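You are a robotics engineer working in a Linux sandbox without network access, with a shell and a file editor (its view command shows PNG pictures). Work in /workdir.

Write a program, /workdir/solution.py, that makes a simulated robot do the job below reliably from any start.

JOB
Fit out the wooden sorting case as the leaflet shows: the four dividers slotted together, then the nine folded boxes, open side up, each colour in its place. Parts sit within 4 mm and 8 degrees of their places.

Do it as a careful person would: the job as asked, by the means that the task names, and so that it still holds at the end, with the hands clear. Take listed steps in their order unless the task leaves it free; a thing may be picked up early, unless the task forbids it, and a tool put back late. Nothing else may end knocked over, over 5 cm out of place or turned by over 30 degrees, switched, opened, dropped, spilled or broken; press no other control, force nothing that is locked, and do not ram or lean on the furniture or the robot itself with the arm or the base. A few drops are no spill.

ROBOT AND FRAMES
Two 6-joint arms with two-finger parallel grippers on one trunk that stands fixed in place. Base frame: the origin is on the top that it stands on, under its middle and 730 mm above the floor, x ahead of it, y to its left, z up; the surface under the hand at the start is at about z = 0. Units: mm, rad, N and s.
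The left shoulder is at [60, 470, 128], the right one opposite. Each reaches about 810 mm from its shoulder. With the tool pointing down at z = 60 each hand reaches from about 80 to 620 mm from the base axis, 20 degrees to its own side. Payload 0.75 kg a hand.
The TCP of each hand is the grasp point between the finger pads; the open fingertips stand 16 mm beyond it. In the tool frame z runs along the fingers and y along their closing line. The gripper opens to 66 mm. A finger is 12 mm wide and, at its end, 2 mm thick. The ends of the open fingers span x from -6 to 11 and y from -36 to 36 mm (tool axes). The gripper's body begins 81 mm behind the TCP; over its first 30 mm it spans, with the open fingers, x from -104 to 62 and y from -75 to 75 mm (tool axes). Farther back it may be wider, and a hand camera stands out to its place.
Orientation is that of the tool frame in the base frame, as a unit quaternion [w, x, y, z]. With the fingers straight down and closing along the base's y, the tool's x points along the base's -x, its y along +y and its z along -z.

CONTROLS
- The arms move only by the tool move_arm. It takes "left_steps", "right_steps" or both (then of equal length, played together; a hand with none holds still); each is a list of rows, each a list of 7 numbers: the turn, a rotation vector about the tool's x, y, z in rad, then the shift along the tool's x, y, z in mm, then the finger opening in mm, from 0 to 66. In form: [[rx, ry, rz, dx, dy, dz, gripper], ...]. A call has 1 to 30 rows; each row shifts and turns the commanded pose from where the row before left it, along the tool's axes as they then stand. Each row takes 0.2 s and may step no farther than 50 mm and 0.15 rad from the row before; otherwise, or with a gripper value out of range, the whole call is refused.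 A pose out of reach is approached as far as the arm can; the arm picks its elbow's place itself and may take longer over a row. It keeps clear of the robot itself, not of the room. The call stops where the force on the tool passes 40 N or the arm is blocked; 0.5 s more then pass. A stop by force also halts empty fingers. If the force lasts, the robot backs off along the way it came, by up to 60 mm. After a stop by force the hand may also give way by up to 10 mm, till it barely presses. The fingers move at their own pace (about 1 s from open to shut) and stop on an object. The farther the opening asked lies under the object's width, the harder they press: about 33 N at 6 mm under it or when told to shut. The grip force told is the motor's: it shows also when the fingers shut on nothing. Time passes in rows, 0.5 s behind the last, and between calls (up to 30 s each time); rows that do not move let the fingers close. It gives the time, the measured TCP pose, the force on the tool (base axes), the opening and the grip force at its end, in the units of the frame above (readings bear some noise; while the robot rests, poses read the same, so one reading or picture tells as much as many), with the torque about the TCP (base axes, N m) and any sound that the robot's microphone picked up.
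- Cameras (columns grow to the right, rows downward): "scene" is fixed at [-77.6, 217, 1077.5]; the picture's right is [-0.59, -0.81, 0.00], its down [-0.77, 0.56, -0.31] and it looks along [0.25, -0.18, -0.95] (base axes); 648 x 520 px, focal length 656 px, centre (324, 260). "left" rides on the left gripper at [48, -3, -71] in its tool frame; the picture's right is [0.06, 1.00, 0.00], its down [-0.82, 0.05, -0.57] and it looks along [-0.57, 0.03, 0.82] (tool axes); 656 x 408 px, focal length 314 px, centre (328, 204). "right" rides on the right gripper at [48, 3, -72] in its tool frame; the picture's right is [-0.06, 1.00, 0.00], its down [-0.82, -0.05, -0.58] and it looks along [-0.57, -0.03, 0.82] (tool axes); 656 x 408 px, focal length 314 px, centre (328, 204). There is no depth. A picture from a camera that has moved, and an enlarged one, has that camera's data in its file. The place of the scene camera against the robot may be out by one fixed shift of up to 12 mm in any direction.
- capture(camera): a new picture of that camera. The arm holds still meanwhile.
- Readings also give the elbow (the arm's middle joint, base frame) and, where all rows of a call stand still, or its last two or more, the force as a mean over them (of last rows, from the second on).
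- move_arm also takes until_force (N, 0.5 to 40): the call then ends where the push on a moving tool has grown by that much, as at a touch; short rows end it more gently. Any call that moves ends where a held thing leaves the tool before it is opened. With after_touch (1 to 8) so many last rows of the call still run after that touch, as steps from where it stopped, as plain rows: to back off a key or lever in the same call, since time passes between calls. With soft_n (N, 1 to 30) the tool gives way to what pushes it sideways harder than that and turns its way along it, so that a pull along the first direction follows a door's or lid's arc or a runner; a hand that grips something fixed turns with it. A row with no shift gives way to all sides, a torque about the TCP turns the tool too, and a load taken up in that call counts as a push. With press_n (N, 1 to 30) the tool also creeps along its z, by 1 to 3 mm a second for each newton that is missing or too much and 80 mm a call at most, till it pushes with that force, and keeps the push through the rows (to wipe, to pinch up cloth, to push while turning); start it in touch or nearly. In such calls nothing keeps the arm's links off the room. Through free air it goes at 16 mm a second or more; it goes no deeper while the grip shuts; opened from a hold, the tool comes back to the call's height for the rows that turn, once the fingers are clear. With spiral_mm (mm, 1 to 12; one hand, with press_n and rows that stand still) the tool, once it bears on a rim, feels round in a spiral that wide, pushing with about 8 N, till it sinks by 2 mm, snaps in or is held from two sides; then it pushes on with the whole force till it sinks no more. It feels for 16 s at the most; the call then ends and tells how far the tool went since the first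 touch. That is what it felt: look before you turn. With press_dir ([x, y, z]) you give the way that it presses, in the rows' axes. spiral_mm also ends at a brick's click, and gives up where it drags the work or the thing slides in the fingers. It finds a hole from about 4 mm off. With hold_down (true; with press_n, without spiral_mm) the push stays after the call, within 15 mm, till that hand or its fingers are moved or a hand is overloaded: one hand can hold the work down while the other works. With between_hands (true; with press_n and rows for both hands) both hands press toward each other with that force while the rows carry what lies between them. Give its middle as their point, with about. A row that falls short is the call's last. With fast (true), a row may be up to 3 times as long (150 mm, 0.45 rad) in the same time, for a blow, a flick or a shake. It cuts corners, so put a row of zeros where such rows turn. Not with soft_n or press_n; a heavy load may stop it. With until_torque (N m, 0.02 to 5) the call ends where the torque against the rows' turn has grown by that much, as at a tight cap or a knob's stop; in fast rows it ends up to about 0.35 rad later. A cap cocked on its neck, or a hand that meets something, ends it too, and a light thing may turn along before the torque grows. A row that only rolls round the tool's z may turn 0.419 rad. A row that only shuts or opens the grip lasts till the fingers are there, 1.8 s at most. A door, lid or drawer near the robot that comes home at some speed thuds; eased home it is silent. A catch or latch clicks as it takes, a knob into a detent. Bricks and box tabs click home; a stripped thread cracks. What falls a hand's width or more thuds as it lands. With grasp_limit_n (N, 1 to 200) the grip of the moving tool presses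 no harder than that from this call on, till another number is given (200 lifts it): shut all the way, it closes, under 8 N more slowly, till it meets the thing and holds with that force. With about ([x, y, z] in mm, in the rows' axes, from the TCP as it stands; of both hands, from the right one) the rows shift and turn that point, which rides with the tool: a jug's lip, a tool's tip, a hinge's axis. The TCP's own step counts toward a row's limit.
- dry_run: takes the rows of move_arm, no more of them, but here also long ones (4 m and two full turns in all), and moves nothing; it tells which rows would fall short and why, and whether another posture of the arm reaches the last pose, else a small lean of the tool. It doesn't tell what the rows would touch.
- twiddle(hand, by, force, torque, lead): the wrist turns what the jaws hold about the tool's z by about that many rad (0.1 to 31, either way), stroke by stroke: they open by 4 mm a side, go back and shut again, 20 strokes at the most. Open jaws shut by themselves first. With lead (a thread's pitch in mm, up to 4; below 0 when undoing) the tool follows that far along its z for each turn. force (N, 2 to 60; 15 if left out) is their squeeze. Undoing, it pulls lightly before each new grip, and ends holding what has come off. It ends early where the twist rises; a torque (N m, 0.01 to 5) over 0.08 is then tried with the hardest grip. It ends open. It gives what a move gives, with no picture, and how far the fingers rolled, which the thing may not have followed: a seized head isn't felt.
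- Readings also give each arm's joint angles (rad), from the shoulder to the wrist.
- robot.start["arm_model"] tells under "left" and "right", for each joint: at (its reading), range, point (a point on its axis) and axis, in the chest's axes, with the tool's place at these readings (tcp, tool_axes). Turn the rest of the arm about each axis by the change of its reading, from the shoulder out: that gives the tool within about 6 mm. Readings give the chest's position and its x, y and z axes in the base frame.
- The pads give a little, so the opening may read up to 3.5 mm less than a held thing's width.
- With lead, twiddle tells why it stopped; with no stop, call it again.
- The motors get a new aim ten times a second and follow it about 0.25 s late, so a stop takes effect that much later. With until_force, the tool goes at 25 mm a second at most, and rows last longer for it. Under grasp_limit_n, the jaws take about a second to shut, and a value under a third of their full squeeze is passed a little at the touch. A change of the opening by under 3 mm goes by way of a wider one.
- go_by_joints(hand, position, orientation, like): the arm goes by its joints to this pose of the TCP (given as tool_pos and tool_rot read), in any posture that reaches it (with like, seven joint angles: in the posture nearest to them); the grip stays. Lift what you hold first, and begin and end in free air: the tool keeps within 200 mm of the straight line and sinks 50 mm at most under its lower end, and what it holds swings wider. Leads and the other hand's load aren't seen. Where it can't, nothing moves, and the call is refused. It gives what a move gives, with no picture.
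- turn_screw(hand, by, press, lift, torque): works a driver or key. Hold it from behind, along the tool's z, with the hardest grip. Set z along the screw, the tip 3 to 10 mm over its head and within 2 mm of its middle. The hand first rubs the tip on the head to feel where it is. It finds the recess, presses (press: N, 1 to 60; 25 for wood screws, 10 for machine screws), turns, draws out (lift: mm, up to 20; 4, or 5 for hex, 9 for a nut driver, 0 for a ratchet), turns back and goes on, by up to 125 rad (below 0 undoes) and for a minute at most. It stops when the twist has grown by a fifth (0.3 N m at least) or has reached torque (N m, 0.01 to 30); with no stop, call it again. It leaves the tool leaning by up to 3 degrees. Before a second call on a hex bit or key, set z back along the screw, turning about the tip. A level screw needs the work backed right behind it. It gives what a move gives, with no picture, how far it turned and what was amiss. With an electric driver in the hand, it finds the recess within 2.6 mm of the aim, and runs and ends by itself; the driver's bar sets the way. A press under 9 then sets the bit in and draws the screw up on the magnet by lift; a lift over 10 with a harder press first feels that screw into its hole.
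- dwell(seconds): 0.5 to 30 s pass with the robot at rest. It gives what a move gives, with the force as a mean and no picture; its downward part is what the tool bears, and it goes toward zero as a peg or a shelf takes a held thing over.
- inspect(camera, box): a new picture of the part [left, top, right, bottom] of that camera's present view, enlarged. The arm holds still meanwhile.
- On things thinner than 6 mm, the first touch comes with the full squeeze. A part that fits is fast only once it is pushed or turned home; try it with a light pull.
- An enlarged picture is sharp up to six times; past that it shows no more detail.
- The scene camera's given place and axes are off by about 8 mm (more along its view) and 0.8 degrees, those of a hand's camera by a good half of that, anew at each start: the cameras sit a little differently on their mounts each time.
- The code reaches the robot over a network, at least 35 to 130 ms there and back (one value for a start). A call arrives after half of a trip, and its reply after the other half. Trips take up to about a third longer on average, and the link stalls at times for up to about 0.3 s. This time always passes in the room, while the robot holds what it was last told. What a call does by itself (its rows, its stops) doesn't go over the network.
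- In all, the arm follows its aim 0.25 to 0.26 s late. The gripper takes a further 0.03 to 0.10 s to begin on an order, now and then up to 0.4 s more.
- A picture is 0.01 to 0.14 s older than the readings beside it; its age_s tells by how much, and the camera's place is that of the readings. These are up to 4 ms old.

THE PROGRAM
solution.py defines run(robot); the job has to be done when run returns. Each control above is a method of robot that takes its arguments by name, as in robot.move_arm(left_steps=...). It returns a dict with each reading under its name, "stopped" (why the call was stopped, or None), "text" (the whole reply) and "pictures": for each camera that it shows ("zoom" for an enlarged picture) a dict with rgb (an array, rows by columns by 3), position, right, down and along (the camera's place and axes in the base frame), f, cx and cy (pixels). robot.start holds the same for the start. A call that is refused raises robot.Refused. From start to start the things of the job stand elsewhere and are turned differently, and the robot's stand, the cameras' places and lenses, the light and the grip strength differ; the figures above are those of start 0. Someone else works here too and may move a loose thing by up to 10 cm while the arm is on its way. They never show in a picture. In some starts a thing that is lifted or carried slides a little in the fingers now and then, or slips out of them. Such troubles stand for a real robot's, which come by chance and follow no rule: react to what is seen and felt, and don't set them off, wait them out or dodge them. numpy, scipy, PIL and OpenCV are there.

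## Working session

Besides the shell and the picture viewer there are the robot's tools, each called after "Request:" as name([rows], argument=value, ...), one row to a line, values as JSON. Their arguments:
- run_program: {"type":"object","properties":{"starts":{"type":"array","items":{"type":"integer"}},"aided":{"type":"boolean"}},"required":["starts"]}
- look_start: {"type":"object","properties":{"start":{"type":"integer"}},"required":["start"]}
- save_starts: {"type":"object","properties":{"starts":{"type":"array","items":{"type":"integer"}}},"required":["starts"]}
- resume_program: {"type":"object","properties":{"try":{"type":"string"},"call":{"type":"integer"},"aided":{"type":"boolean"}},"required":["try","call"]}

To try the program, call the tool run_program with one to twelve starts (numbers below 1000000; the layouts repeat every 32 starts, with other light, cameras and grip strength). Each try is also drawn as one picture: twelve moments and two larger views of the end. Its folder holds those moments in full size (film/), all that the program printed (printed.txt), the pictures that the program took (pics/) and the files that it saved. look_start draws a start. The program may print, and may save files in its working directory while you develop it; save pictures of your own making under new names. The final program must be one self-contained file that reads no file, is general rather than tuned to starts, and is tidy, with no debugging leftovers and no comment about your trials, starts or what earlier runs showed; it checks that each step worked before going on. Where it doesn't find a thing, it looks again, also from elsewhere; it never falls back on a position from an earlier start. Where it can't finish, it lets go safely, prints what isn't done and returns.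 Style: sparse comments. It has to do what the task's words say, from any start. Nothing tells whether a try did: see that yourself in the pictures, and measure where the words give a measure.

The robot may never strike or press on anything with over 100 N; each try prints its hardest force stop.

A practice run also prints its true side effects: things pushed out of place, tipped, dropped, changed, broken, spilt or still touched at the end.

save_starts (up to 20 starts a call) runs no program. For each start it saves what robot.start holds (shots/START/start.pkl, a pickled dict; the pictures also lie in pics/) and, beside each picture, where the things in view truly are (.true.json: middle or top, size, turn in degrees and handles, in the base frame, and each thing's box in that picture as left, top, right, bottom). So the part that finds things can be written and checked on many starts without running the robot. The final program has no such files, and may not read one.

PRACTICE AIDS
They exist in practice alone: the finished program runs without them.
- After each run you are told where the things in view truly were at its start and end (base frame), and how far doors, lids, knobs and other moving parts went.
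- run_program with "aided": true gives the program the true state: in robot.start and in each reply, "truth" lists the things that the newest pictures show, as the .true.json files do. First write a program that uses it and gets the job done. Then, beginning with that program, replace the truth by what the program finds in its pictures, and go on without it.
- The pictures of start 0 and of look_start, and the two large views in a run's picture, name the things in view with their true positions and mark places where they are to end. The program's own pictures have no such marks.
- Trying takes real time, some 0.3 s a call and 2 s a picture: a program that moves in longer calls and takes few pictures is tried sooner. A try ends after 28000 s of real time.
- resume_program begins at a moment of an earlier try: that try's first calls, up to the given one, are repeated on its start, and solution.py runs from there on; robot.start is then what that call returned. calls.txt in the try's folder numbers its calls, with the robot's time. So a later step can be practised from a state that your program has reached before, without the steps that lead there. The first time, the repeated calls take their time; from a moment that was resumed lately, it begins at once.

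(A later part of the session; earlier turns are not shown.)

```bash
cd /workdir && ls && wc -l src/*.py dbg/*.py && cat src/10_geom.py src/20_shapes.py src/30_arm.py
```

```text
build.py
data.py
dbg
ex
lib.py
m.py
mont.py
o.png
pics
plot.py
rect.py
runs
shots
solution.py
src
src_old1
start0
tab.py
v
   120 src/10_geom.py
   159 src/20_shapes.py
   195 src/30_arm.py
    66 src/40_view.py
    57 src/42_colour.py
   225 src/44_fit.py
   191 src/60_world.py
    68 src/65_calib.py
   312 src/70_eyes.py
   235 src/80_hands.py
   342 src/90_job.py
    52 dbg/data1.py
    49 dbg/exp1.py
    27 dbg/exp2.py
    23 dbg/exp3.py
   100 dbg/log.py
  2221 total
"""Fits out the rainbow sorting case: two dark dividers, two white ones, then nine boxes, row by row.

The arms are first calibrated on the case. Every part is then found by its colour and measured by
fitting its edges in the hand cameras' pictures. Units: mm and rad, in the base frame.
"""
import collections
import contextlib
import copy
import functools
import itertools

import cv2
import numpy as np
from scipy.spatial.transform import Rotation

UP = np.array([0.0, 0.0, 1.0])
DOWN = np.diag([-1.0, 1.0, -1.0])
DEG = np.pi / 180


class Trouble(Exception):
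    """A step did not work."""


# ---------------------------------------------------------------- poses

def rot(v):
    return cv2.Rodrigues(np.asarray(v, float))[0]


def rotvec(R):
    return Rotation.from_matrix(R).as_rotvec()


def rot_x(a):
    c, s = np.cos(a), np.sin(a)
    return np.array([[1, 0, 0], [0, c, -s], [0, s, c]])


def rot_y(a):
    c, s = np.cos(a), np.sin(a)
    return np.array([[c, 0, s], [0, 1, 0], [-s, 0, c]])


def rot_z(a):
    c, s = np.cos(a), np.sin(a)
    return np.array([[c, -s, 0], [s, c, 0], [0, 0, 1]])


def norm(v):
    return np.linalg.norm(v, axis=-1)


def unit(v):
    v = np.asarray(v, float)
    return v / np.maximum(norm(v), 1e-12)[..., None]


def wrap(a, period=2 * np.pi):
    return (a + period / 2) % period - period / 2


def ramp(x, low, high):
    return np.clip((x - low) / (high - low), 0, 1)


class Pose:
    def __init__(self, p=(0, 0, 0), R=np.eye(3)):
        self.p, self.R = np.array(p, float), np.array(R, float)

    def __matmul__(self, other):
        if isinstance(other, Pose):
            return Pose(self.p + self.R @ other.p, self.R @ other.R)
        return np.asarray(other, float) @ self.R.T + self.p

    def inv(self):
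        return Pose(-self.p @ self.R, self.R.T)

    def shifted(self, d):
        return Pose(self.p + d, self.R)

    def raised(self, height):
        return self.shifted(UP * height)

    def nudged(self, twist):
        return Pose(self.p + twist[:3], rot(twist[3:]) @ self.R)

    def minus(self, other):
        return np.r_[self.p - other.p, rotvec(self.R @ other.R.T)]

    @property
    def yaw(self):
        return np.arctan2(self.R[1, 0], self.R[0, 0])


def level(x, y, z, yaw):
    return Pose((x, y, z), rot_z(yaw))


def corners(solid):
    return np.array(list(itertools.product(*np.transpose(solid))), float)


def lattice(solid, step):
    axes = [np.linspace(a, b, int(np.ceil((b - a) / step)) + 1) for a, b in np.transpose(solid)]
    return np.stack(np.meshgrid(*axes, indexing="ij"), -1).reshape(-1, 3)


def gaps(points, solids):
    """Signed distance of each point from the nearest of some axis-aligned solids."""
    d = np.abs(points[:, None] - solids.mean(1)) - (solids[:, 1] - solids[:, 0]) / 2
    return (norm(np.maximum(d, 0)) + np.minimum(d.max(2), 0)).min(1)


def entries(origin, rays, solids, shrink=0.0):
    """How far along each ray it first enters one of some axis-aligned solids (inf if never)."""
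    rays = np.where(np.abs(rays) < 1e-9, 1e-9, rays)[:, None]
    a, b = (solids[:, 0] + shrink - origin) / rays, (solids[:, 1] - shrink - origin) / rays
    near, far = np.minimum(a, b).max(2), np.maximum(a, b).min(2)
    return np.where((near < far) & (far > 0), near, np.inf).min(1)


# ---------------------------------------------------------------- the things and their shapes

LAYOUT = (("red", "orange", "yellow"), ("green", "teal", "blue"), ("purple", "pink", "white"))
MAT_TOP = 9.0
CASE_HALF, CASE_INNER, CASE_RIM, CASE_FLOOR = 100.0, 90.0, 22.0, 6.0
GROOVE_AT, GROOVE_WIDTH = 30.67, 5.0
GROOVE_DEPTH = {"dark": 7.0, "white": 4.0}
STRIP_LENGTH = {"dark": 193.0, "white": 187.0}
STRIP_THICK, STRIP_HIGH = 4.0, 16.0
BOX_WIDE, BOX_HIGH = 53.0, 27.0
LEAFLET_WIDE, LEAFLET_LONG, LEAFLET_SLOPE = 420.0, 297.0, 60 * DEG
TABLE = ((-80, 680), (-640, 660))


def sample_edges(edges, step):
    points, directions = [np.zeros((0, 3))], [np.zeros((0, 3))]
    for a, b in edges:
        count = max(1, round(norm(b - a) / step))
        points.append(a + (b - a) * (np.arange(count)[:, None] + 0.5) / count)
        directions.append(np.tile(unit(b - a), (count, 1)))
    return np.vstack(points), np.vstack(directions)


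class Shape:
    """In a thing's own frame: edges to look for (true within rough mm), solids that block the view,
    the bulk to keep clear of, and core points that show its colour."""

    def __init__(self, colour, edges, solids, bulk=None, core=None, rough=0.0):
        self.colour, self.core, self.rough = colour, core, rough
        self.edges, self.solids = np.array(edges, float), np.array(solids, float)
        self.bounds = np.array([self.solids[:, 0].min(0), self.solids[:, 1].max(0)])
        self.bulk = self.bounds[None] if bulk is None else np.array(bulk, float)

    @functools.lru_cache(None)
    def samples(self, step):
        return sample_edges(self.edges, step)

    def silhouette(self, eye, step):
        """Points and directions along the outline of the bounds, as seen from an eye."""
        middle, half = self.bounds.mean(0), (self.bounds[1] - self.bounds[0]) / 2
        edges = []
        for axis, a, b in itertools.product(range(3), (-1, 1), (-1, 1)):
            signs = np.roll([0, a, b], axis)
            if np.sum(signs * (eye - middle) > half * np.abs(signs)) == 1:
                edges.append([middle + half * (signs + end * np.eye(3)[axis]) for end in (-1, 1)])
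        return sample_edges(edges, step)


class Thing:
    def __init__(self, name, shape, pose=None):
        self.name, self.shape, self.pose = name, shape, pose
        self.kind = name.split()[-1]

    def at(self, pose):
        moved = copy.copy(self)
        moved.pose = pose
        return moved

    def gaps(self, points):
        return gaps(self.pose.inv() @ points, self.shape.bulk)

    def corners(self):
        return self.pose @ corners(self.shape.bounds)

    def outline(self, step=12):
        return self.pose @ lattice(self.shape.bounds, step)


def block(solid, pose=Pose()):
    return Thing("block", Shape(None, [], [solid]), pose)


def chain(points):
    return list(zip(points, points[1:]))


def four_sides(side):
    """Turns the edges and solids that side(k) gives for the +x side to each side k of a square."""
    edges, solids = [], []
    for k in range(4):
        R = rot_z(k * np.pi / 2)
        its_edges, its_solids = side(k)
        edges += [np.array(e) @ R.T for e in its_edges]
        solids += [np.sort(np.array(s) @ R.T, axis=0) for s in its_solids]
    return edges, solids


def case_shape(more_edges=()):
    """The deep grooves lie on the x axis' ends; the origin is under the middle."""
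    o, i, top = CASE_HALF, CASE_INNER, CASE_RIM
    cuts = [g + s * GROOVE_WIDTH / 2 for g in (-GROOVE_AT, GROOVE_AT) for s in (-1, 1)]

    def side(k):
        back = i + GROOVE_DEPTH["white" if k % 2 else "dark"]
        rim = [(i, -i)]
        for a, b in (cuts[:2], cuts[2:]):
            rim += [(i, a), (back, a), (back, b), (i, b)]
        edges = chain([(x, y, top) for x, y in rim + [(i, i)]])
        edges += chain([(o, -o, top), (o, o, top), (o, o, 0), (o, -o, 0)])
        spans = zip([-i] + cuts[1::2], cuts[::2] + [i])
        return edges, [((back, -o, 0), (o, o, top)), ((i, i, 0), (o, o, top))] + \
            [((i, a, 0), (o, b, top)) for a, b in spans]

    edges, solids = four_sides(side)
    floor = [((-o, -o, 0), (o, o, CASE_FLOOR))]
    walls = four_sides(lambda k: ([], [((i, -o, 0), (o, o, top))]))[1]
    core = [rot_z(k * np.pi / 2) @ (95, y, top) for k in range(4) for y in (-85, -60, -10, 10, 60, 85)]
    return Shape("wood", [*edges, *more_edges], solids + floor, walls + floor, np.array(core),
                 0.3 if more_edges else 0.0)


def strip_shape(colour):
    """A divider along x about its middle, z up as it is to stand: dark notches up, white ones down."""
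    end, t, h, w = STRIP_LENGTH[colour] / 2, STRIP_THICK / 2, STRIP_HIGH / 2, GROOVE_WIDTH / 2
    notch = h if colour == "dark" else -h
    rim = [(-end, -notch), (-end, notch)]
    for g in (-GROOVE_AT, GROOVE_AT):
        rim += [(g - w - 1.5, notch), (g - w, notch * 0.8), (g - w, 0), (g + w, 0), (g + w, notch * 0.8),
                (g + w + 1.5, notch)]
    rim += [(end, notch), (end, -notch), (-end, -notch)]
    edges = [e for y in (-t, t) for e in chain([(x, y, z) for x, z in rim])]
    edges += [((x, -t, z), (x, t, z)) for x in (-end, end) for z in (-h, h)]
    cuts = [-end, -GROOVE_AT - w, -GROOVE_AT + w, GROOVE_AT - w, GROOVE_AT + w, end]
    solids = [((a, -t, -h), (b, t, h)) for a, b in zip(cuts[::2], cuts[1::2])]
    return Shape(colour, edges, solids + [((-end, -t, min(0, -notch)), (end, t, max(0, -notch)))],
                 core=lattice(((5 - end, 0, h - 1), (end - 5, 0, h - 1)), 5))


def box_shape(colour):
    """An open box about its middle, the open side toward +z."""
    o, i, h = BOX_WIDE / 2, BOX_WIDE / 2 - 0.8, BOX_HIGH / 2
    outside = chain([(o, -o, h), (o, o, h), (o, o, -h), (o, -o, -h)])
    inside = chain([(i, i, h), (i, i, 1 - h), (i, -i, 1 - h)])
    edges, solids = four_sides(lambda k: (outside + inside, [((i, -o, -h), (o, o, h))]))
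    return Shape(colour, edges, solids + [((-o, -o, -h), (o, o, 1 - h))],
                 core=lattice(((-22, -22, 0), (22, 22, 10)), 11), rough=0.4)


def mat_shape():
    x, y = 267.5, 355.0
    ring = [(-x, -y), (x, -y), (x, y), (-x, y), (-x, -y)]
    edges = [e for z in (0, MAT_TOP) for e in chain([(a, b, z) for a, b in ring])]
    return Shape("mat", edges, [((-x, -y, 0), (x, y, MAT_TOP))], rough=0.5)


def leaflet_shape():
    """The sheet, with x up its slope from the middle of its lower edge."""
    x, y = LEAFLET_LONG, LEAFLET_WIDE / 2
    return Shape("white", chain([(x, -y, 0), (0, -y, 0), (0, y, 0), (x, y, 0)]), [((0, -y, -2), (x, y, 0))],
                 [((0, -y, -150), (x, y, 0))], rough=0.5)


def fingers_shape(width):
    """The outline of both fingers as the hand's own camera sees it, in the tool frame."""
    lines = np.array([((8.75, 2.58, 14.75), (14.27, 15.04, -13.17)), ((6.88, -0.04, 17.07), (-0.14, -0.1, 17.0)),
                      ((-2.26, 0.06, 15.27), (-14.05, 3.34, -17.43))]) + (0, width / 2, 0)
    return Shape(None, np.vstack([lines, lines * (1, -1, 1)]), [((0, 0, 30), (1, 1, 31))])


# ---------------------------------------------------------------- the arms

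UPPER_ARM, FOREARM, HAND = np.array([59.55, 0.0, 300.0]), 300.0, 199.7
JOINT_RANGE = np.array([[-2.6, 2.6], [-1.2, 1.19], [0.33, 2.8], [-1.7, 1.7], [0.2, 2.12], [-2.95, 2.95]])
CAMERA_MOUNT = {"left": Pose((47.6, -2.65, -71.0), rot(np.array([-28.08, -26.42, 83.62]) * DEG)),
                "right": Pose((47.45, 3.0, -70.9), rot(np.array([-26.86, -28.49, 90.2]) * DEG))}
OPEN = 66.0
FINGERTIP = np.array([3.4, 0.0, 17.0])
# Convex pieces of the +y finger when shut, and the rest of the hand, in the tool frame.
FINGER_PIECES = (np.array([(x, y, 17) for x in (-1.7, 8.4) for y in (0, 2)] +
                          [(x, y, -42) for x in (-22.5, 20.5) for y in (5, 27.5)]),
                 np.array([(x, y, z) for x, z in ((-22, -42), (22, -40), (33, -52), (33, -68), (-24, -81), (24, -81))
                           for y in (5.5, 28)]))
HAND_SOLIDS = np.array([((-28, -75, -111), (32, 75, -81)), ((-104, -32, -160), (0, 32, -85)),
                        ((34, -14, -95), (62, 14, -58)), ((-32, -32, -225), (32, 32, -111))], float)
HAND_POINTS = np.vstack([lattice(s, 40) for s in HAND_SOLIDS])
FOREARM_RING = 35 * np.vstack([np.eye(3), -np.eye(3)])
BULKY_POINTS = len(HAND_POINTS) + 8 * len(FOREARM_RING)
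BACK_OFF = np.array([0.015, -0.035, -0.03, 0.015, 0.045, 0.015])


def finger_pieces(width):
    return [(piece + (0, width / 2, 0)) * (1, s, 1) for s in (-1, 1) for piece in FINGER_PIECES]


@functools.lru_cache(None)
def finger_points(width):
    tip, root = (np.vstack([ring, (ring[:2] + ring[2:]) / 2]) for ring in np.split(FINGER_PIECES[0], 2))
    points = np.vstack([tip + (root - tip) * s for s in (0, 0.1, 0.2, 0.35, 0.5, 0.75)] + [FINGER_PIECES[1]])
    return np.vstack([(points + (0, width / 2, 0)) * (1, s, 1) for s in (-1, 1)])


class Arm:
    """One arm. Its true pose follows from the joints' readings and the errors found by calibration."""

    def __init__(self, robot, side):
        model = robot.start["arm_model"][side]
        self.robot, self.side = robot, side
        self.shoulder = np.round(np.add(robot.start["chest position"], model["point"][1]))
        turn = np.sign(model["axis"][0][2])
        self.signs = np.array([turn, 1, 1, turn, 1, turn])
        self.base, self.offsets, self.mount, self.doubt = Pose(), np.zeros(6), CAMERA_MOUNT[side], 0.08
        self.gains = np.ones(3)
        self.held, self.hold, self.busy = None, None, False
        self.read(robot.start)
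        self.aim, self.aim_known = self.q.copy(), False
        self.grip = OPEN

    def links(self, q):
        """The joints' points and axes, and the tool's pose."""
        base = rot_z(q[0])
        upper = base @ rot_y(q[1])
        fore = upper @ rot_y(q[2])
        rolled = fore @ rot_z(q[3])
        R = rolled @ rot_y(q[4]) @ rot_z(q[5])
        elbow = self.shoulder + upper @ UPPER_ARM
        wrist = elbow + fore[:, 2] * FOREARM
        return (np.array([self.shoulder, self.shoulder, elbow, wrist, wrist, wrist]),
                np.array([UP, base[:, 1], base[:, 1], fore[:, 2], rolled[:, 1], R[:, 2]]),
                Pose(wrist + R[:, 2] * HAND, R))

    def tool(self, q):
        return self.links(q)[2]

    def jacobian(self, q, point):
        points, axes, _ = self.links(q)
        return np.vstack([np.cross(axes, point - points).T, axes.T])

    def solve(self, pose):
        w = pose.p - pose.R[:, 2] * HAND - self.shoulder
        upper, slant = norm(UPPER_ARM), np.arctan2(UPPER_ARM[0], UPPER_ARM[2])
        bend = np.arccos(np.clip((w @ w - upper ** 2 - FOREARM ** 2) / (2 * upper * FOREARM), -1, 1))
        q1, q3 = np.arctan2(w[1], w[0]), bend + slant
        q2 = (np.arctan2(np.hypot(w[0], w[1]), w[2]) - slant
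              - np.arctan2(FOREARM * np.sin(bend), upper + FOREARM * np.cos(bend)))
        M = (rot_z(q1) @ rot_y(q2 + q3)).T @ pose.R
        return np.array([q1, q2, q3, np.arctan2(M[1, 2], M[0, 2]), np.arccos(np.clip(M[2, 2], -1, 1)),
                         np.arctan2(M[2, 1], -M[2, 0])])

    def joints_for(self, pose):
        """The readings at which the tool is truly at this pose, or None if it is out of reach."""
        q = self.solve(self.base.inv() @ pose) - self.offsets
        return q if np.all((q > JOINT_RANGE[:, 0]) & (q < JOINT_RANGE[:, 1])) else None

    def true(self, q):
        return self.base @ self.tool(q + self.offsets)

    @property
    def pose(self):
        return self.true(self.q)

    def read(self, reply):
        """Blends the rounded joint angles with the rounded tool pose."""
        q = np.array(reply[self.side + "_joint angles"])[[0, 1, 3, 4, 5, 6]] * self.signs
        w, x, y, z = reply[self.side + "_tool_rot"]
        told = Pose(reply[self.side + "_tool_pos"], Rotation.from_quat([x, y, z, w]).as_matrix())
        tool = self.tool(q)
        weight = 1 / np.array([0.12, 0.12, 0.12, 7e-4, 7e-4, 7e-4])
        A = np.vstack([self.jacobian(q, tool.p) * weight[:, None], np.eye(6) / 6e-4])
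        self.q = q + np.linalg.lstsq(A, np.r_[told.minus(tool) * weight, np.zeros(6)], rcond=None)[0]
        self.width = reply[self.side + "_width"]
        if self.held:
            self.held.pose = self.pose @ self.hold

    def aim_for(self, q, way=0.0):
        """The aim that holds the joints at q against their sag, and against friction in the way they move."""
        reach = norm((self.tool(q).p - self.shoulder)[:2])
        sag = np.array([0, 5.3e-5 * (reach - 100), 0.008, 0.001, -0.001, 0])
        friction = np.array([0.002, 2.3e-5 * (reach + 85), 0.008, 0.002, 0.005, 0.002])
        return q - sag + friction * np.clip(way / 0.002, -1, 1)

    def resync(self):
        """Makes the commanded pose known again; for free air only."""
        aim = self.aim_for(self.q)
        pose = self.tool(aim)
        x, y, z, w = Rotation.from_matrix(pose.R).as_quat()
        try:
            reply = self.robot.go_by_joints(hand=self.side, position=pose.p.tolist(),
                                            orientation=[float(v) for v in (w, x, y, z)],
                                            like=np.insert(self.q * self.signs, 2, 0).tolist())
        except self.robot.Refused:
            return
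        self.aim, self.aim_known = aim, not reply["stopped"]
        self.read(reply)

    def rows(self, a, b):
        """Rows that lead from one joint aim to another."""
        for count in itertools.count(int(np.abs(b - a).max() / 0.2) + 1):
            poses = [self.tool(a + (b - a) * k / count) for k in range(count + 1)]
            steps = [p.inv() @ q for p, q in chain(poses)]
            rows = np.array([[*rotvec(step.R), *step.p, self.grip] for step in steps])
            if norm(rows[:, :3]).max() < 0.145 and norm(rows[:, 3:6]).max() < 48:
                return rows.tolist()

    def send(self, aims, **options):
        """Runs through joint aims, a row or more each; tells why it stopped early, if it did."""
        rows = [row for a, b in chain([self.aim] + aims) for row in self.rows(a, b)]
        self.aim, stopped = aims[-1], None
        while rows and not stopped:
            try:
                reply = self.robot.move_arm(**{self.side + "_steps": rows[:30]}, **options)
                self.read(reply)
                rows, stopped = rows[30:], reply["stopped"]
            except self.robot.Refused as refusal:
                stopped = str(refusal)
        miss = self.tool(self.q).minus(self.tool(self.aim))
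        if not stopped and (norm(miss[:3]) > 40 or norm(miss[3:]) > 0.15):
            stopped = "it fell short"
        if stopped:
            self.aim, self.aim_known = self.aim_for(self.q), False
        return stopped

    def play(self, path):
        return self.send([self.aim_for(b, b - a) for a, b in chain([self.q] + path)])

    def set_grip(self, width, **options):
        self.grip = width
        return self.send([self.aim], **options)

    def line(self, start, goal, step):
        """Joint readings along a straight line of the tool, or None if a part is out of reach."""
        twist = goal.minus(start)
        count = int(max(norm(twist[:3]) / step, norm(twist[3:]) / 0.12)) + 1
        path = [self.joints_for(start.nudged(twist * (k + 1) / count)) for k in range(count)]
        if any(q is None for q in path):
            return None
        return path if np.abs(np.diff([self.solve(self.base.inv() @ start)] + path, axis=0)).max() < 0.7 else None

    def body(self, q, width, laden):
        """Points on the fingers, the hand, the forearm and what is held."""
        joints, _, tool = self.links(q + self.offsets)
        forearm = joints[2] + np.linspace(0, 1, 8)[:, None, None] * (joints[3] - joints[2]) + FOREARM_RING
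        points = [finger_points(round(width)), HAND_POINTS]
        if self.held and laden:
            points.insert(0, self.hold @ lattice(self.held.shape.bounds, 14))
        return self.base @ np.vstack([tool @ np.vstack(points), forearm.reshape(-1, 3)])

    def limbs(self):
        """The arm as blocks, without its fingers."""
        q = self.q + self.offsets
        joints = self.links(q)[0]
        upper = rot_z(q[0]) @ rot_y(q[1])
        return [block(((-35, -55, -30), (95, 55, 335)), self.base @ Pose(self.shoulder, upper)),
                block(((-42, -42, -40), (42, 42, 325)), self.base @ Pose(joints[2], upper @ rot_y(q[2])))] + \
            [block(solid, self.pose) for solid in HAND_SOLIDS]

    def fingers(self):
        """The fingers as blocks that taper in steps."""
        half, blocks = self.width / 2, []
        for x, thick, z0, z1 in ((8, 7, 4, 17), (13, 13, -14, 4), (19, 19, -30, -14), (30, 28, -81, -30)):
            blocks += [block(((3 - x, min(s * half, s * (half + thick)), z0), (3 + x, max(s * half, s * (half + thick)), z1)),
                             self.pose) for s in (-1, 1)]
        return blocks
```

```bash
cd /workdir && cat src/40_view.py src/42_colour.py src/44_fit.py
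```

```text
# ---------------------------------------------------------------- pictures

HAND_LENS, HAND_PICTURE = (313.9, 328.0, 204.0), (408, 656)


def clip_near(points, near=4.0):
    """The vertices of a convex piece (camera frame) once all behind the near plane is cut off."""
    front, back = points[points[:, 2] >= near], points[points[:, 2] < near]
    cuts = [a + (b - a) * (a[2] - near) / (a[2] - b[2]) for a in front for b in back]
    return np.vstack([front] + cuts)


class Camera:
    """A pinhole camera with a mask of what the robot's own parts leave free."""

    def __init__(self, pose, lens, size):
        self.pose, self.f, self.centre, self.size = pose, lens[0], np.array(lens[1:]), size
        self.free = np.ones(size, np.uint8)

    def project(self, points):
        d = (points - self.pose.p) @ self.pose.R
        return self.centre + self.f * d[..., :2] / np.maximum(d[..., 2:], 1e-3), d[..., 2]

    def rays(self, uv):
        return np.concatenate([(uv - self.centre) / self.f, np.ones_like(uv[..., :1])], -1) @ self.pose.R.T

    def on_plane(self, uv, z):
        rays = self.rays(np.asarray(uv, float))
        return self.pose.p + rays * ((z - self.pose.p[2]) / np.minimum(rays[..., 2:], -1e-3))

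    def cover(self, piece, margin=0):
        """The pixels of a convex piece."""
        mask = np.zeros(self.size, np.uint8)
        d = clip_near((piece - self.pose.p) @ self.pose.R)
        if len(d):
            uv = np.clip(self.centre + self.f * d[:, :2] / d[:, 2:], -3e4, 3e4)
            hull = cv2.convexHull(np.round(uv - 0.5).astype(np.int32))
            cv2.fillConvexPoly(mask, hull, 1)
            if margin:
                cv2.polylines(mask, [hull], True, 1, 2 * int(margin))
        return mask

    def hide(self, pieces, margin):
        for piece in pieces:
            self.free &= 1 - self.cover(piece, margin)

    def sees(self, points, blockers=()):
        uv, depth = self.project(points)
        seen = (depth > 15) & np.all((uv > 2) & (uv < np.array(self.size[::-1]) - 2), axis=1)
        seen[seen] = self.free[uv[seen, 1].astype(int), uv[seen, 0].astype(int)] > 0
        for thing in blockers:
            local = thing.pose.inv()
            origin = local @ self.pose.p
            rays = local @ points[seen] - origin
            near = entries(origin, rays, thing.shape.bounds[None]) < 1
            if near.any():
                near[near] = entries(origin, rays[near], thing.shape.solids, 0.25) < 1
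                seen[seen] = ~near
        return seen


def told_pose(picture):
    u, _, vt = np.linalg.svd(np.column_stack([picture["right"], picture["down"], picture["along"]]))
    return Pose(picture["position"], u @ vt)


# Hue in degrees, saturation, and brightness against the mat's, once the mat has its true tint.
MAT_TINT = np.array([0.92, 1.0, 1.06])
GATES = {"red": [((-12, 11), (0.5, 2), (0.55, 9))],
         "orange": [((16, 40), (0.54, 2), (0.85, 9))],
         "yellow": [((42, 68), (0.55, 2), (0.65, 9))],
         "green": [((76, 118), (0.45, 2), (0.45, 9))],
         "teal": [((152, 189), (0.32, 2), (0.55, 9))],
         "blue": [((198, 230), (0.48, 2), (0.5, 9))],
         "purple": [((246, 283), (0.28, 2), (0.45, 9))],
         "pink": [((303, 346), (0.28, 2), (0.7, 9))],
         "white": [(None, (-1, 0.135), (1.4, 9)), (None, (-1, 0.065), (0.65, 9))],
         "dark": [((-8, 27), (0.11, 0.61), (0.12, 1.45))],
         "wood": [((27, 66), (0.12, 0.57), (0.65, 9)), ((27, 66), (0.04, 0.3), (1.8, 9))],
         "mat": [((180, 236), (0.06, 0.26), (0.35, 1.5))]}


def between(x, limits, soft):
    return np.clip(np.minimum(x - limits[0], limits[1] - x) / (2 * soft) + 0.5, 0, 1)


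def gate(hsv, hues, saturations, brightnesses):
    hue, saturation, brightness = hsv
    passed = between(saturation, saturations, 0.03) * between(brightness, brightnesses, 0.12)
    if hues:
        middle = (hues[0] + hues[1]) / 2
        passed *= between(wrap(hue - middle, 360) + middle, hues, 3)
    return passed


def balanced_hsv(rgb, gains):
    """A burnt-out channel counts as the brightest, and what colour is left there counts double."""
    balanced, burnt = (rgb * gains / 255).astype(np.float32), rgb > 248
    balanced = np.where(burnt, balanced.max(2, keepdims=True), balanced)
    hue, saturation, value = cv2.split(cv2.cvtColor(balanced, cv2.COLOR_RGB2HSV))
    saturation += np.minimum(saturation, 0.09) * burnt.any(2)
    sparse = [plane[::4, ::4] for plane in (hue, saturation, value)]
    for colour, ratio in (("mat", 1.0), ("wood", 1.9)):
        found = sparse[2][gate(sparse, *GATES[colour][0][:2], (0.2, 9)) > 0.9]
        if len(found) > 400:
            return hue, saturation, value / np.percentile(found, 60) * ratio
    return hue, saturation, value / 0.43


def white_balance(views):
    """Gains that give the mat, the largest dull area in the middle of the table, its true tint."""
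    pixels = []
    for view in views:
        points = lattice(((150, -250, MAT_TOP), (480, 350, MAT_TOP)), 6)
        pixels.append(view.values(view.rgb, view.project(points[view.sees(points)])[0][:, None])[:, 0] + 1)
    pixels = np.vstack(pixels)
    tints = pixels / pixels[:, 1:2]
    tints = tints[(tints[:, 0] < 1.2 * tints[:, 2]) & (pixels[:, 1] > 45) & (pixels[:, 1] < 170)]
    tint = np.median(tints, 0)
    gains = MAT_TINT / np.median(tints[norm(tints - tint) < 0.06], 0)
    return gains / gains.mean()


class View(Camera):
    """A picture from a hand's camera, placed by the arm's present calibration."""

    def __init__(self, arm, picture, others=()):
        self.arm, self.width, self.others = arm, arm.width, others
        self.q = arm.solve(told_pose(picture) @ CAMERA_MOUNT[arm.side].inv())
        self.rgb = cv2.GaussianBlur(np.asarray(picture["rgb"], np.float32), (0, 0), 0.7)
        super().__init__(None, (picture["f"], picture["cx"], picture["cy"]), self.rgb.shape[:2])
        self.maps = {}
        self.place()

    def place(self):
        tool = self.arm.true(self.q)
        self.pose, self.free = tool @ self.arm.mount, np.ones(self.size, np.uint8)
        self.hide([tool @ piece for piece in finger_pieces(self.width)], self.f * self.arm.doubt)
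        self.hide([thing.corners() for thing in self.others], self.f * self.arm.doubt / 2)

    def moved(self, pose):
        view = copy.copy(self)
        view.pose = pose
        return view

    def hsv(self):
        return balanced_hsv(self.rgb, self.arm.gains)

    def like(self, colour):
        if colour not in self.maps:
            self.maps[colour] = np.max([gate(self.hsv, *limits) for limits in GATES[colour]], 0).astype(np.float32)
        return self.maps[colour]

    def values(self, image, uv, border=cv2.BORDER_REPLICATE):
        at = (uv - 0.5).astype(np.float32).reshape(len(uv), -1, 2)
        return cv2.remap(image, at, None, cv2.INTER_LINEAR, borderMode=border).reshape(uv.shape[:-1] + image.shape[2:])

    def profiles(self, image, uv, normal, steps, along):
        """The image across each edge point, averaged along the edge."""
        tangent = normal[:, ::-1] * (1, -1)
        at = uv[:, None, None] + normal[:, None, None] * steps[:, None, None] + tangent[:, None, None] * along[:, None]
        return self.values(image, at).mean(2)

    def nearest_edges(self, uv, normal, reach):
        """How far along each normal the likeliest edge lies, and how clear it is."""
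        steps = np.arange(-reach - 1, reach + 1.01, 0.5)
        profile = self.profiles(self.rgb, uv, normal, steps, np.arange(-1.5, 2))
        slope = norm(profile[:, 2:] - profile[:, :-2])
        offset, height = peaks(slope, steps[1:-1], reach)
        return offset, ramp(height, 2.5, 14)

    def nearest_outline(self, colour, uv, normal, reach):
        """The same for where a colour ends, going outward."""
        steps = np.arange(-reach - 4, reach + 4.01)
        profile = self.profiles(self.like(colour), uv, normal, steps, np.array([-1.0, 1.0]))
        free = self.values(self.free, uv[:, None] + normal[:, None] * steps[:, None], cv2.BORDER_CONSTANT)
        inside, outside = profile[:, :-6] + profile[:, 1:-5] + profile[:, 2:-4], \
            profile[:, 4:-2] + profile[:, 5:-1] + profile[:, 6:]
        offset, height = peaks(np.maximum(inside - outside, 0) / 3 * free[:, 6:] * free[:, :-6], steps[3:-3], reach)
        return offset, ramp(height, 0.15, 0.5)


def peaks(strength, steps, reach):
    a, b, c = strength[:, :-2], strength[:, 1:-1], strength[:, 2:]
    merit = np.where((b >= c) & (b > a), np.sqrt(b) * np.exp(-0.5 * (steps[1:-1] / reach) ** 2), 0)
    best = np.arange(len(merit)), merit.argmax(1)
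    share = 0.5 * (a - c)[best] / np.minimum((a - 2 * b + c)[best], -1e-6)
    return steps[1:-1][best[1]] + np.clip(share, -1, 1) * (steps[1] - steps[0]), b[best] * (merit[best] > 0)


# ---------------------------------------------------------------- fitting shapes to pictures

def sigmas(shift, turn):
    return np.r_[np.broadcast_to(shift, 3), np.broadcast_to(turn, 3) * DEG].astype(float)


FIXED, SLACK = sigmas(1e-3, 1e-4), sigmas(0.4, 0.08)


def measure(view, thing, reach, outline, blockers):
    """Edge points of a thing in a view: where they are, how they move the picture, how far off they show."""
    eye = thing.pose.inv() @ view.pose.p
    step = float(np.clip(np.round(5 * norm(eye) / view.f), 1, 8))
    points, directions = thing.shape.silhouette(eye, 1.5 * step) if outline else thing.shape.samples(step)
    points, directions = thing.pose @ points, directions @ thing.pose.R.T
    seen = view.sees(points, blockers if outline else [thing, *blockers])
    points, directions = points[seen], directions[seen]
    if not len(points):
        return points, points, np.zeros(0), np.zeros(0)
    scale = view.f / norm(eye)
    reach = max(3, round(reach * scale)) if outline else reach + round(thing.shape.rough * scale)
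    uv, depth = view.project(points)
    normal = unit(view.project(points + 0.1 * directions)[0] - uv)[:, ::-1] * (-1, 1)
    if outline:
        middle = view.project(thing.pose @ thing.shape.bounds.mean(0))[0]
        normal *= np.where(np.sum((uv - middle) * normal, 1) < 0, -1, 1)[:, None]
        offset, weight = view.nearest_outline(thing.shape.colour, uv, normal, reach)
    else:
        offset, weight = view.nearest_edges(uv, normal, reach)
    gradient = np.c_[view.f * normal, -np.sum(normal * (uv - view.centre), 1)] / depth[:, None] @ view.pose.R.T
    return points, gradient, offset, weight


class Match:
    """A thing's pose, and the cameras', adjusted till its edges lie on those in the pictures.

    spread is the doubt about the thing's pose along its own axes, slack that about each camera's.
    It is first drawn to the outline of its colour (reaches in mm), then to single edges (in pixels).
    """

    def __init__(self, thing, views, spread, slack=SLACK, blockers=(), outline=(), edges=(3, 2, 1.5)):
        self.thing, self.views, self.blockers = thing.at(thing.pose), list(views), blockers
        prior = np.diag(np.r_[spread, np.tile(slack, len(views))] ** -2.0)
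        x = np.zeros(len(prior))
        for reach, by_colour in [(r, True) for r in outline] + [(r, False) for r in edges]:
            J, offset, weight, pixels = self.linearise(reach, by_colour)
            scale = np.hypot(0.7, pixels * reach / 4) if by_colour else \
                np.hypot(max(reach / 4, 0.4), pixels * thing.shape.rough)
            change = np.zeros(len(x))
            for loose in (3, 2, 1, 1):
                trust = weight / (1 + ((offset - J @ change) / (loose * scale)) ** 2) / scale ** 2
                self.information = (J.T * trust) @ J
                change = np.linalg.solve(self.information + prior, (J.T * trust) @ offset - prior @ x)
            x += change
            self.thing.pose = thing.pose @ Pose(x[:3], rot(x[3:6]))
            self.views = [view.moved(view.pose.nudged(twist)) for view, twist in zip(views, x[6:].reshape(-1, 6))]
        self.pose, self.count = self.thing.pose, len(offset)
        self.hits = np.sqrt(weight) * np.exp(-0.5 * ((offset - J @ change) / (1.4 * scale)) ** 2)
        self.support, self.merit = self.hits.sum() / max(self.count, 1), np.sum(self.hits - 0.3)
        self.strain = x @ prior @ x
        self.doubt = np.sqrt(np.diag(np.linalg.inv(self.information + prior)))[:6]

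    def fill(self):
        """How much of the thing's visible body has its colour."""
        points = self.pose @ self.thing.shape.core
        shown = [view.values(view.like(self.thing.shape.colour), view.project(points[seen])[0][:, None])[:, 0]
                 for view in self.views for seen in [view.sees(points, self.blockers)] if seen.any()]
        return np.concatenate(shown).mean() if shown else 0.0

    def linearise(self, reach, outline):
        rows, pose = [], self.thing.pose
        for k, view in enumerate(self.views):
            points, gradient, offset, weight = measure(view, self.thing, reach, outline, self.blockers)
            J = np.zeros((len(points), 6 + 6 * len(self.views)))
            J[:, :6] = np.c_[gradient @ pose.R, np.cross(points - pose.p, gradient) @ pose.R]
            J[:, 6 * k + 6:6 * k + 12] = -np.c_[gradient, np.cross(points - view.pose.p, gradient)]
            rows.append((J, offset, weight, norm(gradient)))
        return (np.concatenate(column) for column in zip(*rows))


def from_above(view, image, z, step):
    """An image laid out on a level plane; returns it with the mask of what is seen and the grid."""
    x, y = (np.arange(low, high, step) for low, high in TABLE)
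    grid = np.stack(np.broadcast_arrays(x[None], y[:, None], z), -1)
    uv, depth = view.project(grid)
    uv = np.clip(uv, -1e4, 1e4)
    seen = view.values(view.free, uv, cv2.BORDER_CONSTANT) * (depth > 20) * (norm(grid - view.pose.p) < 3.2 * view.pose.p[2])
    return view.values(image, uv) * seen, seen.astype(np.float32), grid


def best_places(signs, grid, pattern, yaws, least, apart, count):
    """Where a map of +1 (the colour), -1 (not) and 0 (unseen) agrees best with a pattern, and how well."""
    step = grid[0, 1, 0] - grid[0, 0, 0]
    rows, columns = np.nonzero(signs > 0)
    if not len(rows):
        return []
    size, wanted, unwanted = pattern
    half = int(size / step)
    part = np.s_[max(rows.min() - half, 0):rows.max() + half, max(columns.min() - half, 0):columns.max() + half]
    signs, grid = signs[part].astype(np.float32), grid[part]
    across, along = np.mgrid[-half:half + 1, -half:half + 1] * step
    scores = []
    for yaw in yaws:
        x, y = along * np.cos(yaw) + across * np.sin(yaw), np.abs(across * np.cos(yaw) - along * np.sin(yaw))
        inside, outside = wanted(x, y), unwanted(x, y)
        kernel = (inside / inside.sum() - outside / outside.sum()).astype(np.float32)
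        scores.append(cv2.filter2D(signs, -1, kernel, borderType=cv2.BORDER_CONSTANT))
    best, which, places = np.max(scores, 0), np.argmax(scores, 0), []
    while len(places) < count and best.max() > least:
        at = np.unravel_index(best.argmax(), best.shape)
        place = level(*grid[at], yaws[which[at]])
        places.append(place)
        best[np.all(np.abs(place.inv() @ grid)[..., :2] < apart, axis=-1) & (np.abs(wrap(yaws[which] - place.yaw, np.pi)) < 0.3)
             | (norm(grid - place.p) < min(apart))] = 0
    return places


def within(x, y, long, wide):
    return (np.abs(x) < long) & (y < wide)


CASE_PATTERN = (175, lambda x, y: 1.4 * within(x, y, 100, 100) - within(x, y, 75, 75),
                lambda x, y: within(x, y, 124, 124) & ~within(x, y, 104, 104))
MAT_PATTERN = (490, lambda x, y: within(x, y, 262, 350) & ~within(x - 40, y, 262, 310),
               lambda x, y: within(x + 50, y, 262, 400) & ~within(x, y, 273, 360))
LEAFLET_PATTERN = (260, lambda x, y: within(x - 20, y, 16, 200),
                   lambda x, y: within(x + 14, y, 10, 210) | within(x - 10, np.abs(y - 240), 20, 20))
BOX_PATTERN = (66, lambda x, y: within(x, y, 25, 25), lambda x, y: within(x, y, 46, 46) & ~within(x, y, 38, 38))
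STRIP_PATTERN = (116, lambda x, y: within(x, y, 92, 2.6),
                 lambda x, y: within(x, np.abs(y - 17), 92, 1.4) | within(np.abs(x) - 106, y, 8, 4))


def guesses(view, thing, z, hidden=()):
    """Level poses at height z where a view shows something of this thing's colour and size."""
    pattern, step, yaws, least, apart, count = {
        "case": (CASE_PATTERN, 5.0, np.arange(0, 90, 5), 0.55, (45, 45), 3),
        "box": (BOX_PATTERN, 3.0, np.arange(0, 90, 15), 0.75, (30, 30), 3),
        "divider": (STRIP_PATTERN, 2.5, np.arange(0, 180, 3), 0.55, (110, 9), 4)}[thing.kind]
    image = view.like(thing.shape.colour).copy()
    for other in hidden:
        image *= 1 - view.cover(other.corners(), 1 if other.kind != "leaflet" else 5)
    found, seen, grid = from_above(view, image, z, step)
    if thing.kind == "divider":
        found = cv2.dilate(found, np.ones((2, 2))) * seen
    return best_places(2 * found - seen, grid, pattern, yaws * DEG, least, apart, count)


def fused_place(views, colour, z, pattern):
    """The best place of a large pattern, square to the robot or nearly, in all views together."""
    maps = [from_above(view, view.like(colour), z, 6.0) for view in views]
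    found, seen = (np.sum([m[k] for m in maps], 0) for k in (0, 1))
    places = best_places((2 * found - seen) / np.maximum(seen, 1), maps[0][2], pattern, np.arange(-24, 25, 2) * DEG,
                         0.5, (50, 50), 1)
    return places[0] if places else None
```

```bash
cd /workdir && cat src/60_world.py src/65_calib.py
```

```text
# ---------------------------------------------------------------- the table and the ways across it

class World:
    """The arms and the things, as far as they are known."""

    def __init__(self, robot):
        self.robot = robot
        self.arms = [Arm(robot, side) for side in ("left", "right")]
        self.case, self.mat = Thing("case", case_shape()), Thing("mat", mat_shape())
        self.leaflet = Thing("leaflet", leaflet_shape())
        self.strips = [Thing(colour + " divider", strip_shape(colour)) for colour in ("dark", "dark", "white", "white")]
        self.boxes = [Thing(colour + " box", box_shape(colour)) for row in LAYOUT for colour in row]
        self.parts = self.strips + self.boxes
        self.seats, self.strays, self.bumps = {}, set(), []
        self.fixtures = [block(((-24, -24, 0), (24, 24, 900))), block(((-52, -52, 0), (52, 52, 24)))]
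        for arm in self.arms:
            self.fixtures += [block(((-95, -95, 0), (95, 95, 24)), Pose(arm.shoulder * (1, 1, 0))),
                              block(((-68, -68, 0), (68, 68, 160)), Pose(arm.shoulder * (1, 1, 0)))]

    def other(self, arm):
        return self.arms[arm is self.arms[0]]

    def put(self, thing, pose):
        """Notes a thing's pose; what is seated in the case goes with it."""
        thing.pose = pose
        self.strays.discard(thing)
        if thing is self.case:
            for part, seat in self.seats.items():
                part.pose = pose @ seat

    def seat(self, part, place):
        """Notes a part's place in the case, or with None that it has none; the whole grid helps to find the case."""
        self.seats.pop(part, None)
        if place:
            self.seats[part] = place
            self.put(part, self.case.pose @ place)
        grid = self.strips if all(strip in self.seats for strip in self.strips) else []
        self.case.shape = case_shape([self.seats[strip] @ edge for strip in grid for edge in strip.shape.edges
                                      if edge[:, 2].min() > STRIP_HIGH / 2 - 0.1])

    def things(self, skip=()):
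        return [t for t in [self.case, self.leaflet] + self.parts if t.pose and t not in skip]

    def obstacles(self, skip=()):
        behind = [block(((-900, 285, 0), (900, 500, 900)), self.mat.pose @ level(0, 0, 0, -np.pi / 2))] \
            if self.mat.pose else []
        return self.things(skip) + self.fixtures + self.bumps + behind

    def ground(self, points):
        """The height of the mat or the table under each point."""
        if not self.mat.pose:
            return np.full(points.shape[:-1], MAT_TOP)
        return MAT_TOP * np.all(np.abs(self.mat.pose.inv() @ points)[..., :2] < self.mat.shape.bounds[1, :2], axis=-1)

    def room(self, arm, path, width, obstacles, laden=True):
        """The arm's clearance from these obstacles at each of the joint readings; all but the fingers need more."""
        points = np.array([arm.body(q, width, laden) for q in path])
        flat = points.reshape(-1, 3)
        room = np.full(len(flat), 150.0)
        low, high = flat.min(0) - 100, flat.max(0) + 100
        for thing in obstacles:
            ends = thing.corners()
            if np.all(ends.max(0) > low) and np.all(ends.min(0) < high):
                near = np.all((flat > ends.min(0) - 100) & (flat < ends.max(0) + 100), axis=1)
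                if near.any():
                    room[near] = np.minimum(room[near], thing.gaps(flat[near]))
        room = room.reshape(len(path), -1)
        room[:, -BULKY_POINTS:] -= 8
        return room.min(1)

    def clearance(self, arm, path, width=None):
        obstacles = self.obstacles([a.held for a in self.arms]) + [block(((-900, -900, -99), (900, 900, MAT_TOP)))]
        return self.room(arm, path, arm.width if width is None else width, obstacles)

    def apart(self, arm, path):
        """The arm's clearance from the other one."""
        other = self.other(arm)
        fingers = block(((-24, -other.width / 2 - 25, -81), (33, other.width / 2 + 25, 17)), other.pose)
        return self.room(arm, path, arm.width, other.limbs() + [fingers] + [other.held] * bool(other.held))


def densify(arm, path, step):
    dense = [path[0]]
    for a, b in zip(path, path[1:]):
        count = int(max(norm(arm.tool(b).p - arm.tool(a).p), 150 * np.abs(b - a).max()) / step) + 1
        dense += [a + (b - a) * (k + 1) / count for k in range(count)]
    return dense


def effort(a, b):
    return norm((np.asarray(a) - b) * (1.5, 1.5, 1.2, 0.7, 0.7, 0.45))


class Pilot:
    """Moves the arms through free air."""

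    def __init__(self, world):
        self.world = world
        self.chance = np.random.default_rng(0)

    def routes(self, arm, goal):
        start, end = arm.pose, arm.true(goal)
        yield arm.line(start, end, 40)
        yield [goal]
        for height in (25, 60, 120, 200):
            top = min(start.p[2], end.p[2]) + height
            a, b = (pose.raised(max(top - pose.p[2], 0)) for pose in (start, end))
            ends = [arm.joints_for(a), arm.joints_for(b)]
            if all(q is not None for q in ends):
                across = arm.line(a, b, 40)
                yield across and ends[:1] + across + [goal]
                yield ends + [goal]
        for spread in np.linspace(0.15, 0.7, 40):
            detour = self.chance.normal(size=6) * spread * (0.7, 0.7, 0.7, 0.5, 0.5, 1.0) - (0, spread / 2, 0, 0, 0, 0)
            shares = (0.5,) if spread < 0.3 else (0.1, 0.9)
            yield [np.clip(arm.q + (goal - arm.q) * s + detour, *JOINT_RANGE.T) for s in shares] + [goal]

    def is_clear(self, arm, dense, room, margin):
        """The margin may be short at the ends only, and has to grow away from them."""
        run = np.r_[0, np.cumsum(norm(np.diff([arm.tool(q).p for q in dense], axis=0)))]
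        return np.all(room >= np.minimum(margin, np.minimum(room[0] + 0.1 * run, room[-1] + 0.1 * (run[-1] - run)) - 2))

    def travel(self, arm, goal, margin=18, may_ask=True):
        """Takes the arm to these joint readings; the other arm makes way if it has to."""
        world = self.world
        may_ask = may_ask and not world.other(arm).busy
        if may_ask and world.apart(arm, [goal])[0] < 35:
            self.park(world.other(arm))
        blocked = 0
        for route in self.routes(arm, goal):
            if not route:
                continue
            dense = densify(arm, [arm.q] + route, 22)
            if not self.is_clear(arm, dense, world.clearance(arm, dense), margin):
                continue
            if self.is_clear(arm, dense, world.apart(arm, dense), 35):
                return self.follow(arm, route)
            blocked += 1
            if may_ask and blocked > 2:
                break
        if not (may_ask and blocked):
            raise Trouble(f"no clear way for the {arm.side} arm")
        self.park(world.other(arm))
        return self.travel(arm, goal, margin, False)

    def follow(self, arm, route):
        if not arm.aim_known:
            arm.resync()
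        stopped = arm.play(route)
        if stopped:
            raise Trouble(f"the {arm.side} arm was stopped on its way: {stopped}")

    def settle(self, arm, pose, tolerance, tries=4, lever=60):
        """Eases the tool down to a pose, again and again till it lands close enough; the misses correct the aim."""
        q = arm.joints_for(pose)
        if q is None:
            raise Trouble(f"the {arm.side} arm does not reach")
        for _ in range(tries):
            self.follow(arm, [q + BACK_OFF * share for share in (1, 1, 0.5, 0.2, 0.07, 0)])
            miss = arm.tool(arm.q).minus(arm.tool(q))
            arm.aim = arm.solve(arm.tool(arm.aim).nudged(miss * (0.9 if norm(miss[:3]) > 2.5 else 0.45)))
            off = arm.pose @ FINGERTIP - pose @ FINGERTIP
            if max(norm(off[:2]), abs(off[2]) / 2.5, lever * abs(miss[5])) < tolerance:
                break

    def slide(self, arm, pose, step=8):
        """Goes straight to a pose, slowly at both ends; tells why it stopped early, if it did."""
        path = arm.line(arm.pose, pose, step)
        if not path:
            raise Trouble(f"the {arm.side} arm does not reach")
        path.insert(0, arm.q + (path[0] - arm.q) * 0.25)
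        path[-1:] = [path[-2] + (path[-1] - path[-2]) * share for share in (0.65, 1)]
        return arm.play(path)

    def park(self, arm):
        self.travel(arm, arm.joints_for(Pose((240, np.sign(arm.shoulder[1]) * 480, 260), DOWN)), may_ask=False)

    def viewpoints(self, arm, target, distances, slopes):
        """Joint readings at which the target shows in the part of the picture that the fingers leave free."""
        found = []
        for distance, slope in itertools.product(distances, slopes):
            for bearing in np.arange(1 if slope == 90 else 12) * 30 * DEG:
                turn = rot_z(bearing) @ rot_y((90 - slope) * DEG)
                for spin in np.arange(12) * 30 * DEG:
                    camera = Pose(target + turn[:, 2] * distance, turn @ DOWN @ rot_z(spin) @ rot_x(-19 * DEG))
                    q = arm.joints_for(camera @ arm.mount.inv())
                    if q is not None and q[2] > 0.55:
                        found.append(q)
        return found


# ---------------------------------------------------------------- calibration

def cross_matrix(v):
    return np.cross(np.eye(3), v)


class Calibration:
    """Finds the errors of each arm's foot, joints and camera mount from sightings of the case and the fingers."""

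    DOUBT = np.r_[sigmas(1.5, (0.35, 0.35, 0.01)), np.array([1.2, 0.6, 0.6, 2.5, 1.0, 3.0]) * DEG, sigmas(4, 0.35)]

    def __init__(self, world):
        self.world, self.errors = world, np.zeros((2, 18))
        self.sightings, self.mounts, self.misfits = [], {}, np.zeros(0)

    def columns(self, arm):
        first = 18 * self.world.arms.index(arm)
        return slice(first, first + 18)

    def jacobian(self, arm, q):
        """How the camera moves against the case with all errors, and with the case's own place."""
        tool = arm.true(q)
        eye = tool @ arm.mount.p
        J = np.zeros((6, 39))
        own = J[:, self.columns(arm)]
        own[:, :6] = np.eye(6)
        own[:3, 3:6] = -cross_matrix(eye - arm.shoulder)
        own[:, 6:12] = arm.jacobian(q + arm.offsets, eye)
        own[:3, 12:15] = own[3:, 15:] = tool.R
        J[0, 36] = J[1, 37] = -1
        J[:, 38] = -np.r_[np.cross(UP, eye - self.world.case.pose.p), UP]
        return J

    @staticmethod
    def weight(match, slack):
        return np.linalg.inv(np.linalg.inv(match.information[6:, 6:] + np.diag(sigmas(50, 10) ** -2)) + np.diag(slack ** 2))

    def add_case(self, match):
        view, case = match.views[0], self.world.case
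        case.pose = case.pose or match.pose
        self.sightings.append((view.arm, view.q, match.pose.inv() @ view.pose, self.weight(match, sigmas(0.3, 0.05))))

    def add_fingers(self, match):
        self.mounts[match.views[0].arm] = match.views[0].pose, self.weight(match, sigmas(0.15, 0.05))

    def solve(self):
        case, prior = self.world.case, np.r_[self.DOUBT, self.DOUBT, 1e3, 1e3, 10] ** -2.0
        for tolerance in (1e6, 1e4, 300, 50, 30, 30):
            H, b, misfits = np.diag(prior), -prior * np.r_[self.errors.ravel(), 0, 0, 0], []
            for arm, q, camera, weight in self.sightings:
                J, off = self.jacobian(arm, q), (case.pose @ camera).minus(arm.true(q) @ arm.mount)
                misfits.append(off @ weight @ off)
                weighted = J.T @ weight / (1 + misfits[-1] / tolerance)
                H, b = H + weighted @ J, b + weighted @ off
            for arm, (mount, weight) in self.mounts.items():
                at = slice(self.columns(arm).stop - 6, self.columns(arm).stop)
                H[at, at] += weight
                b[at] += weight @ mount.minus(arm.mount)
            change = np.linalg.solve(H, b)
            self.errors += change[:36].reshape(2, 18)
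            if case.pose:
                case.pose = case.pose.nudged(np.r_[change[36:38], 0, 0, 0, change[38]])
            for arm, error in zip(self.world.arms, self.errors):
                arm.base = Pose(arm.shoulder).nudged(error[:6]) @ Pose(-arm.shoulder)
                arm.offsets, arm.mount = error[6:12].copy(), CAMERA_MOUNT[arm.side].nudged(error[12:])
        self.information, self.misfits = H, np.array(misfits)
```

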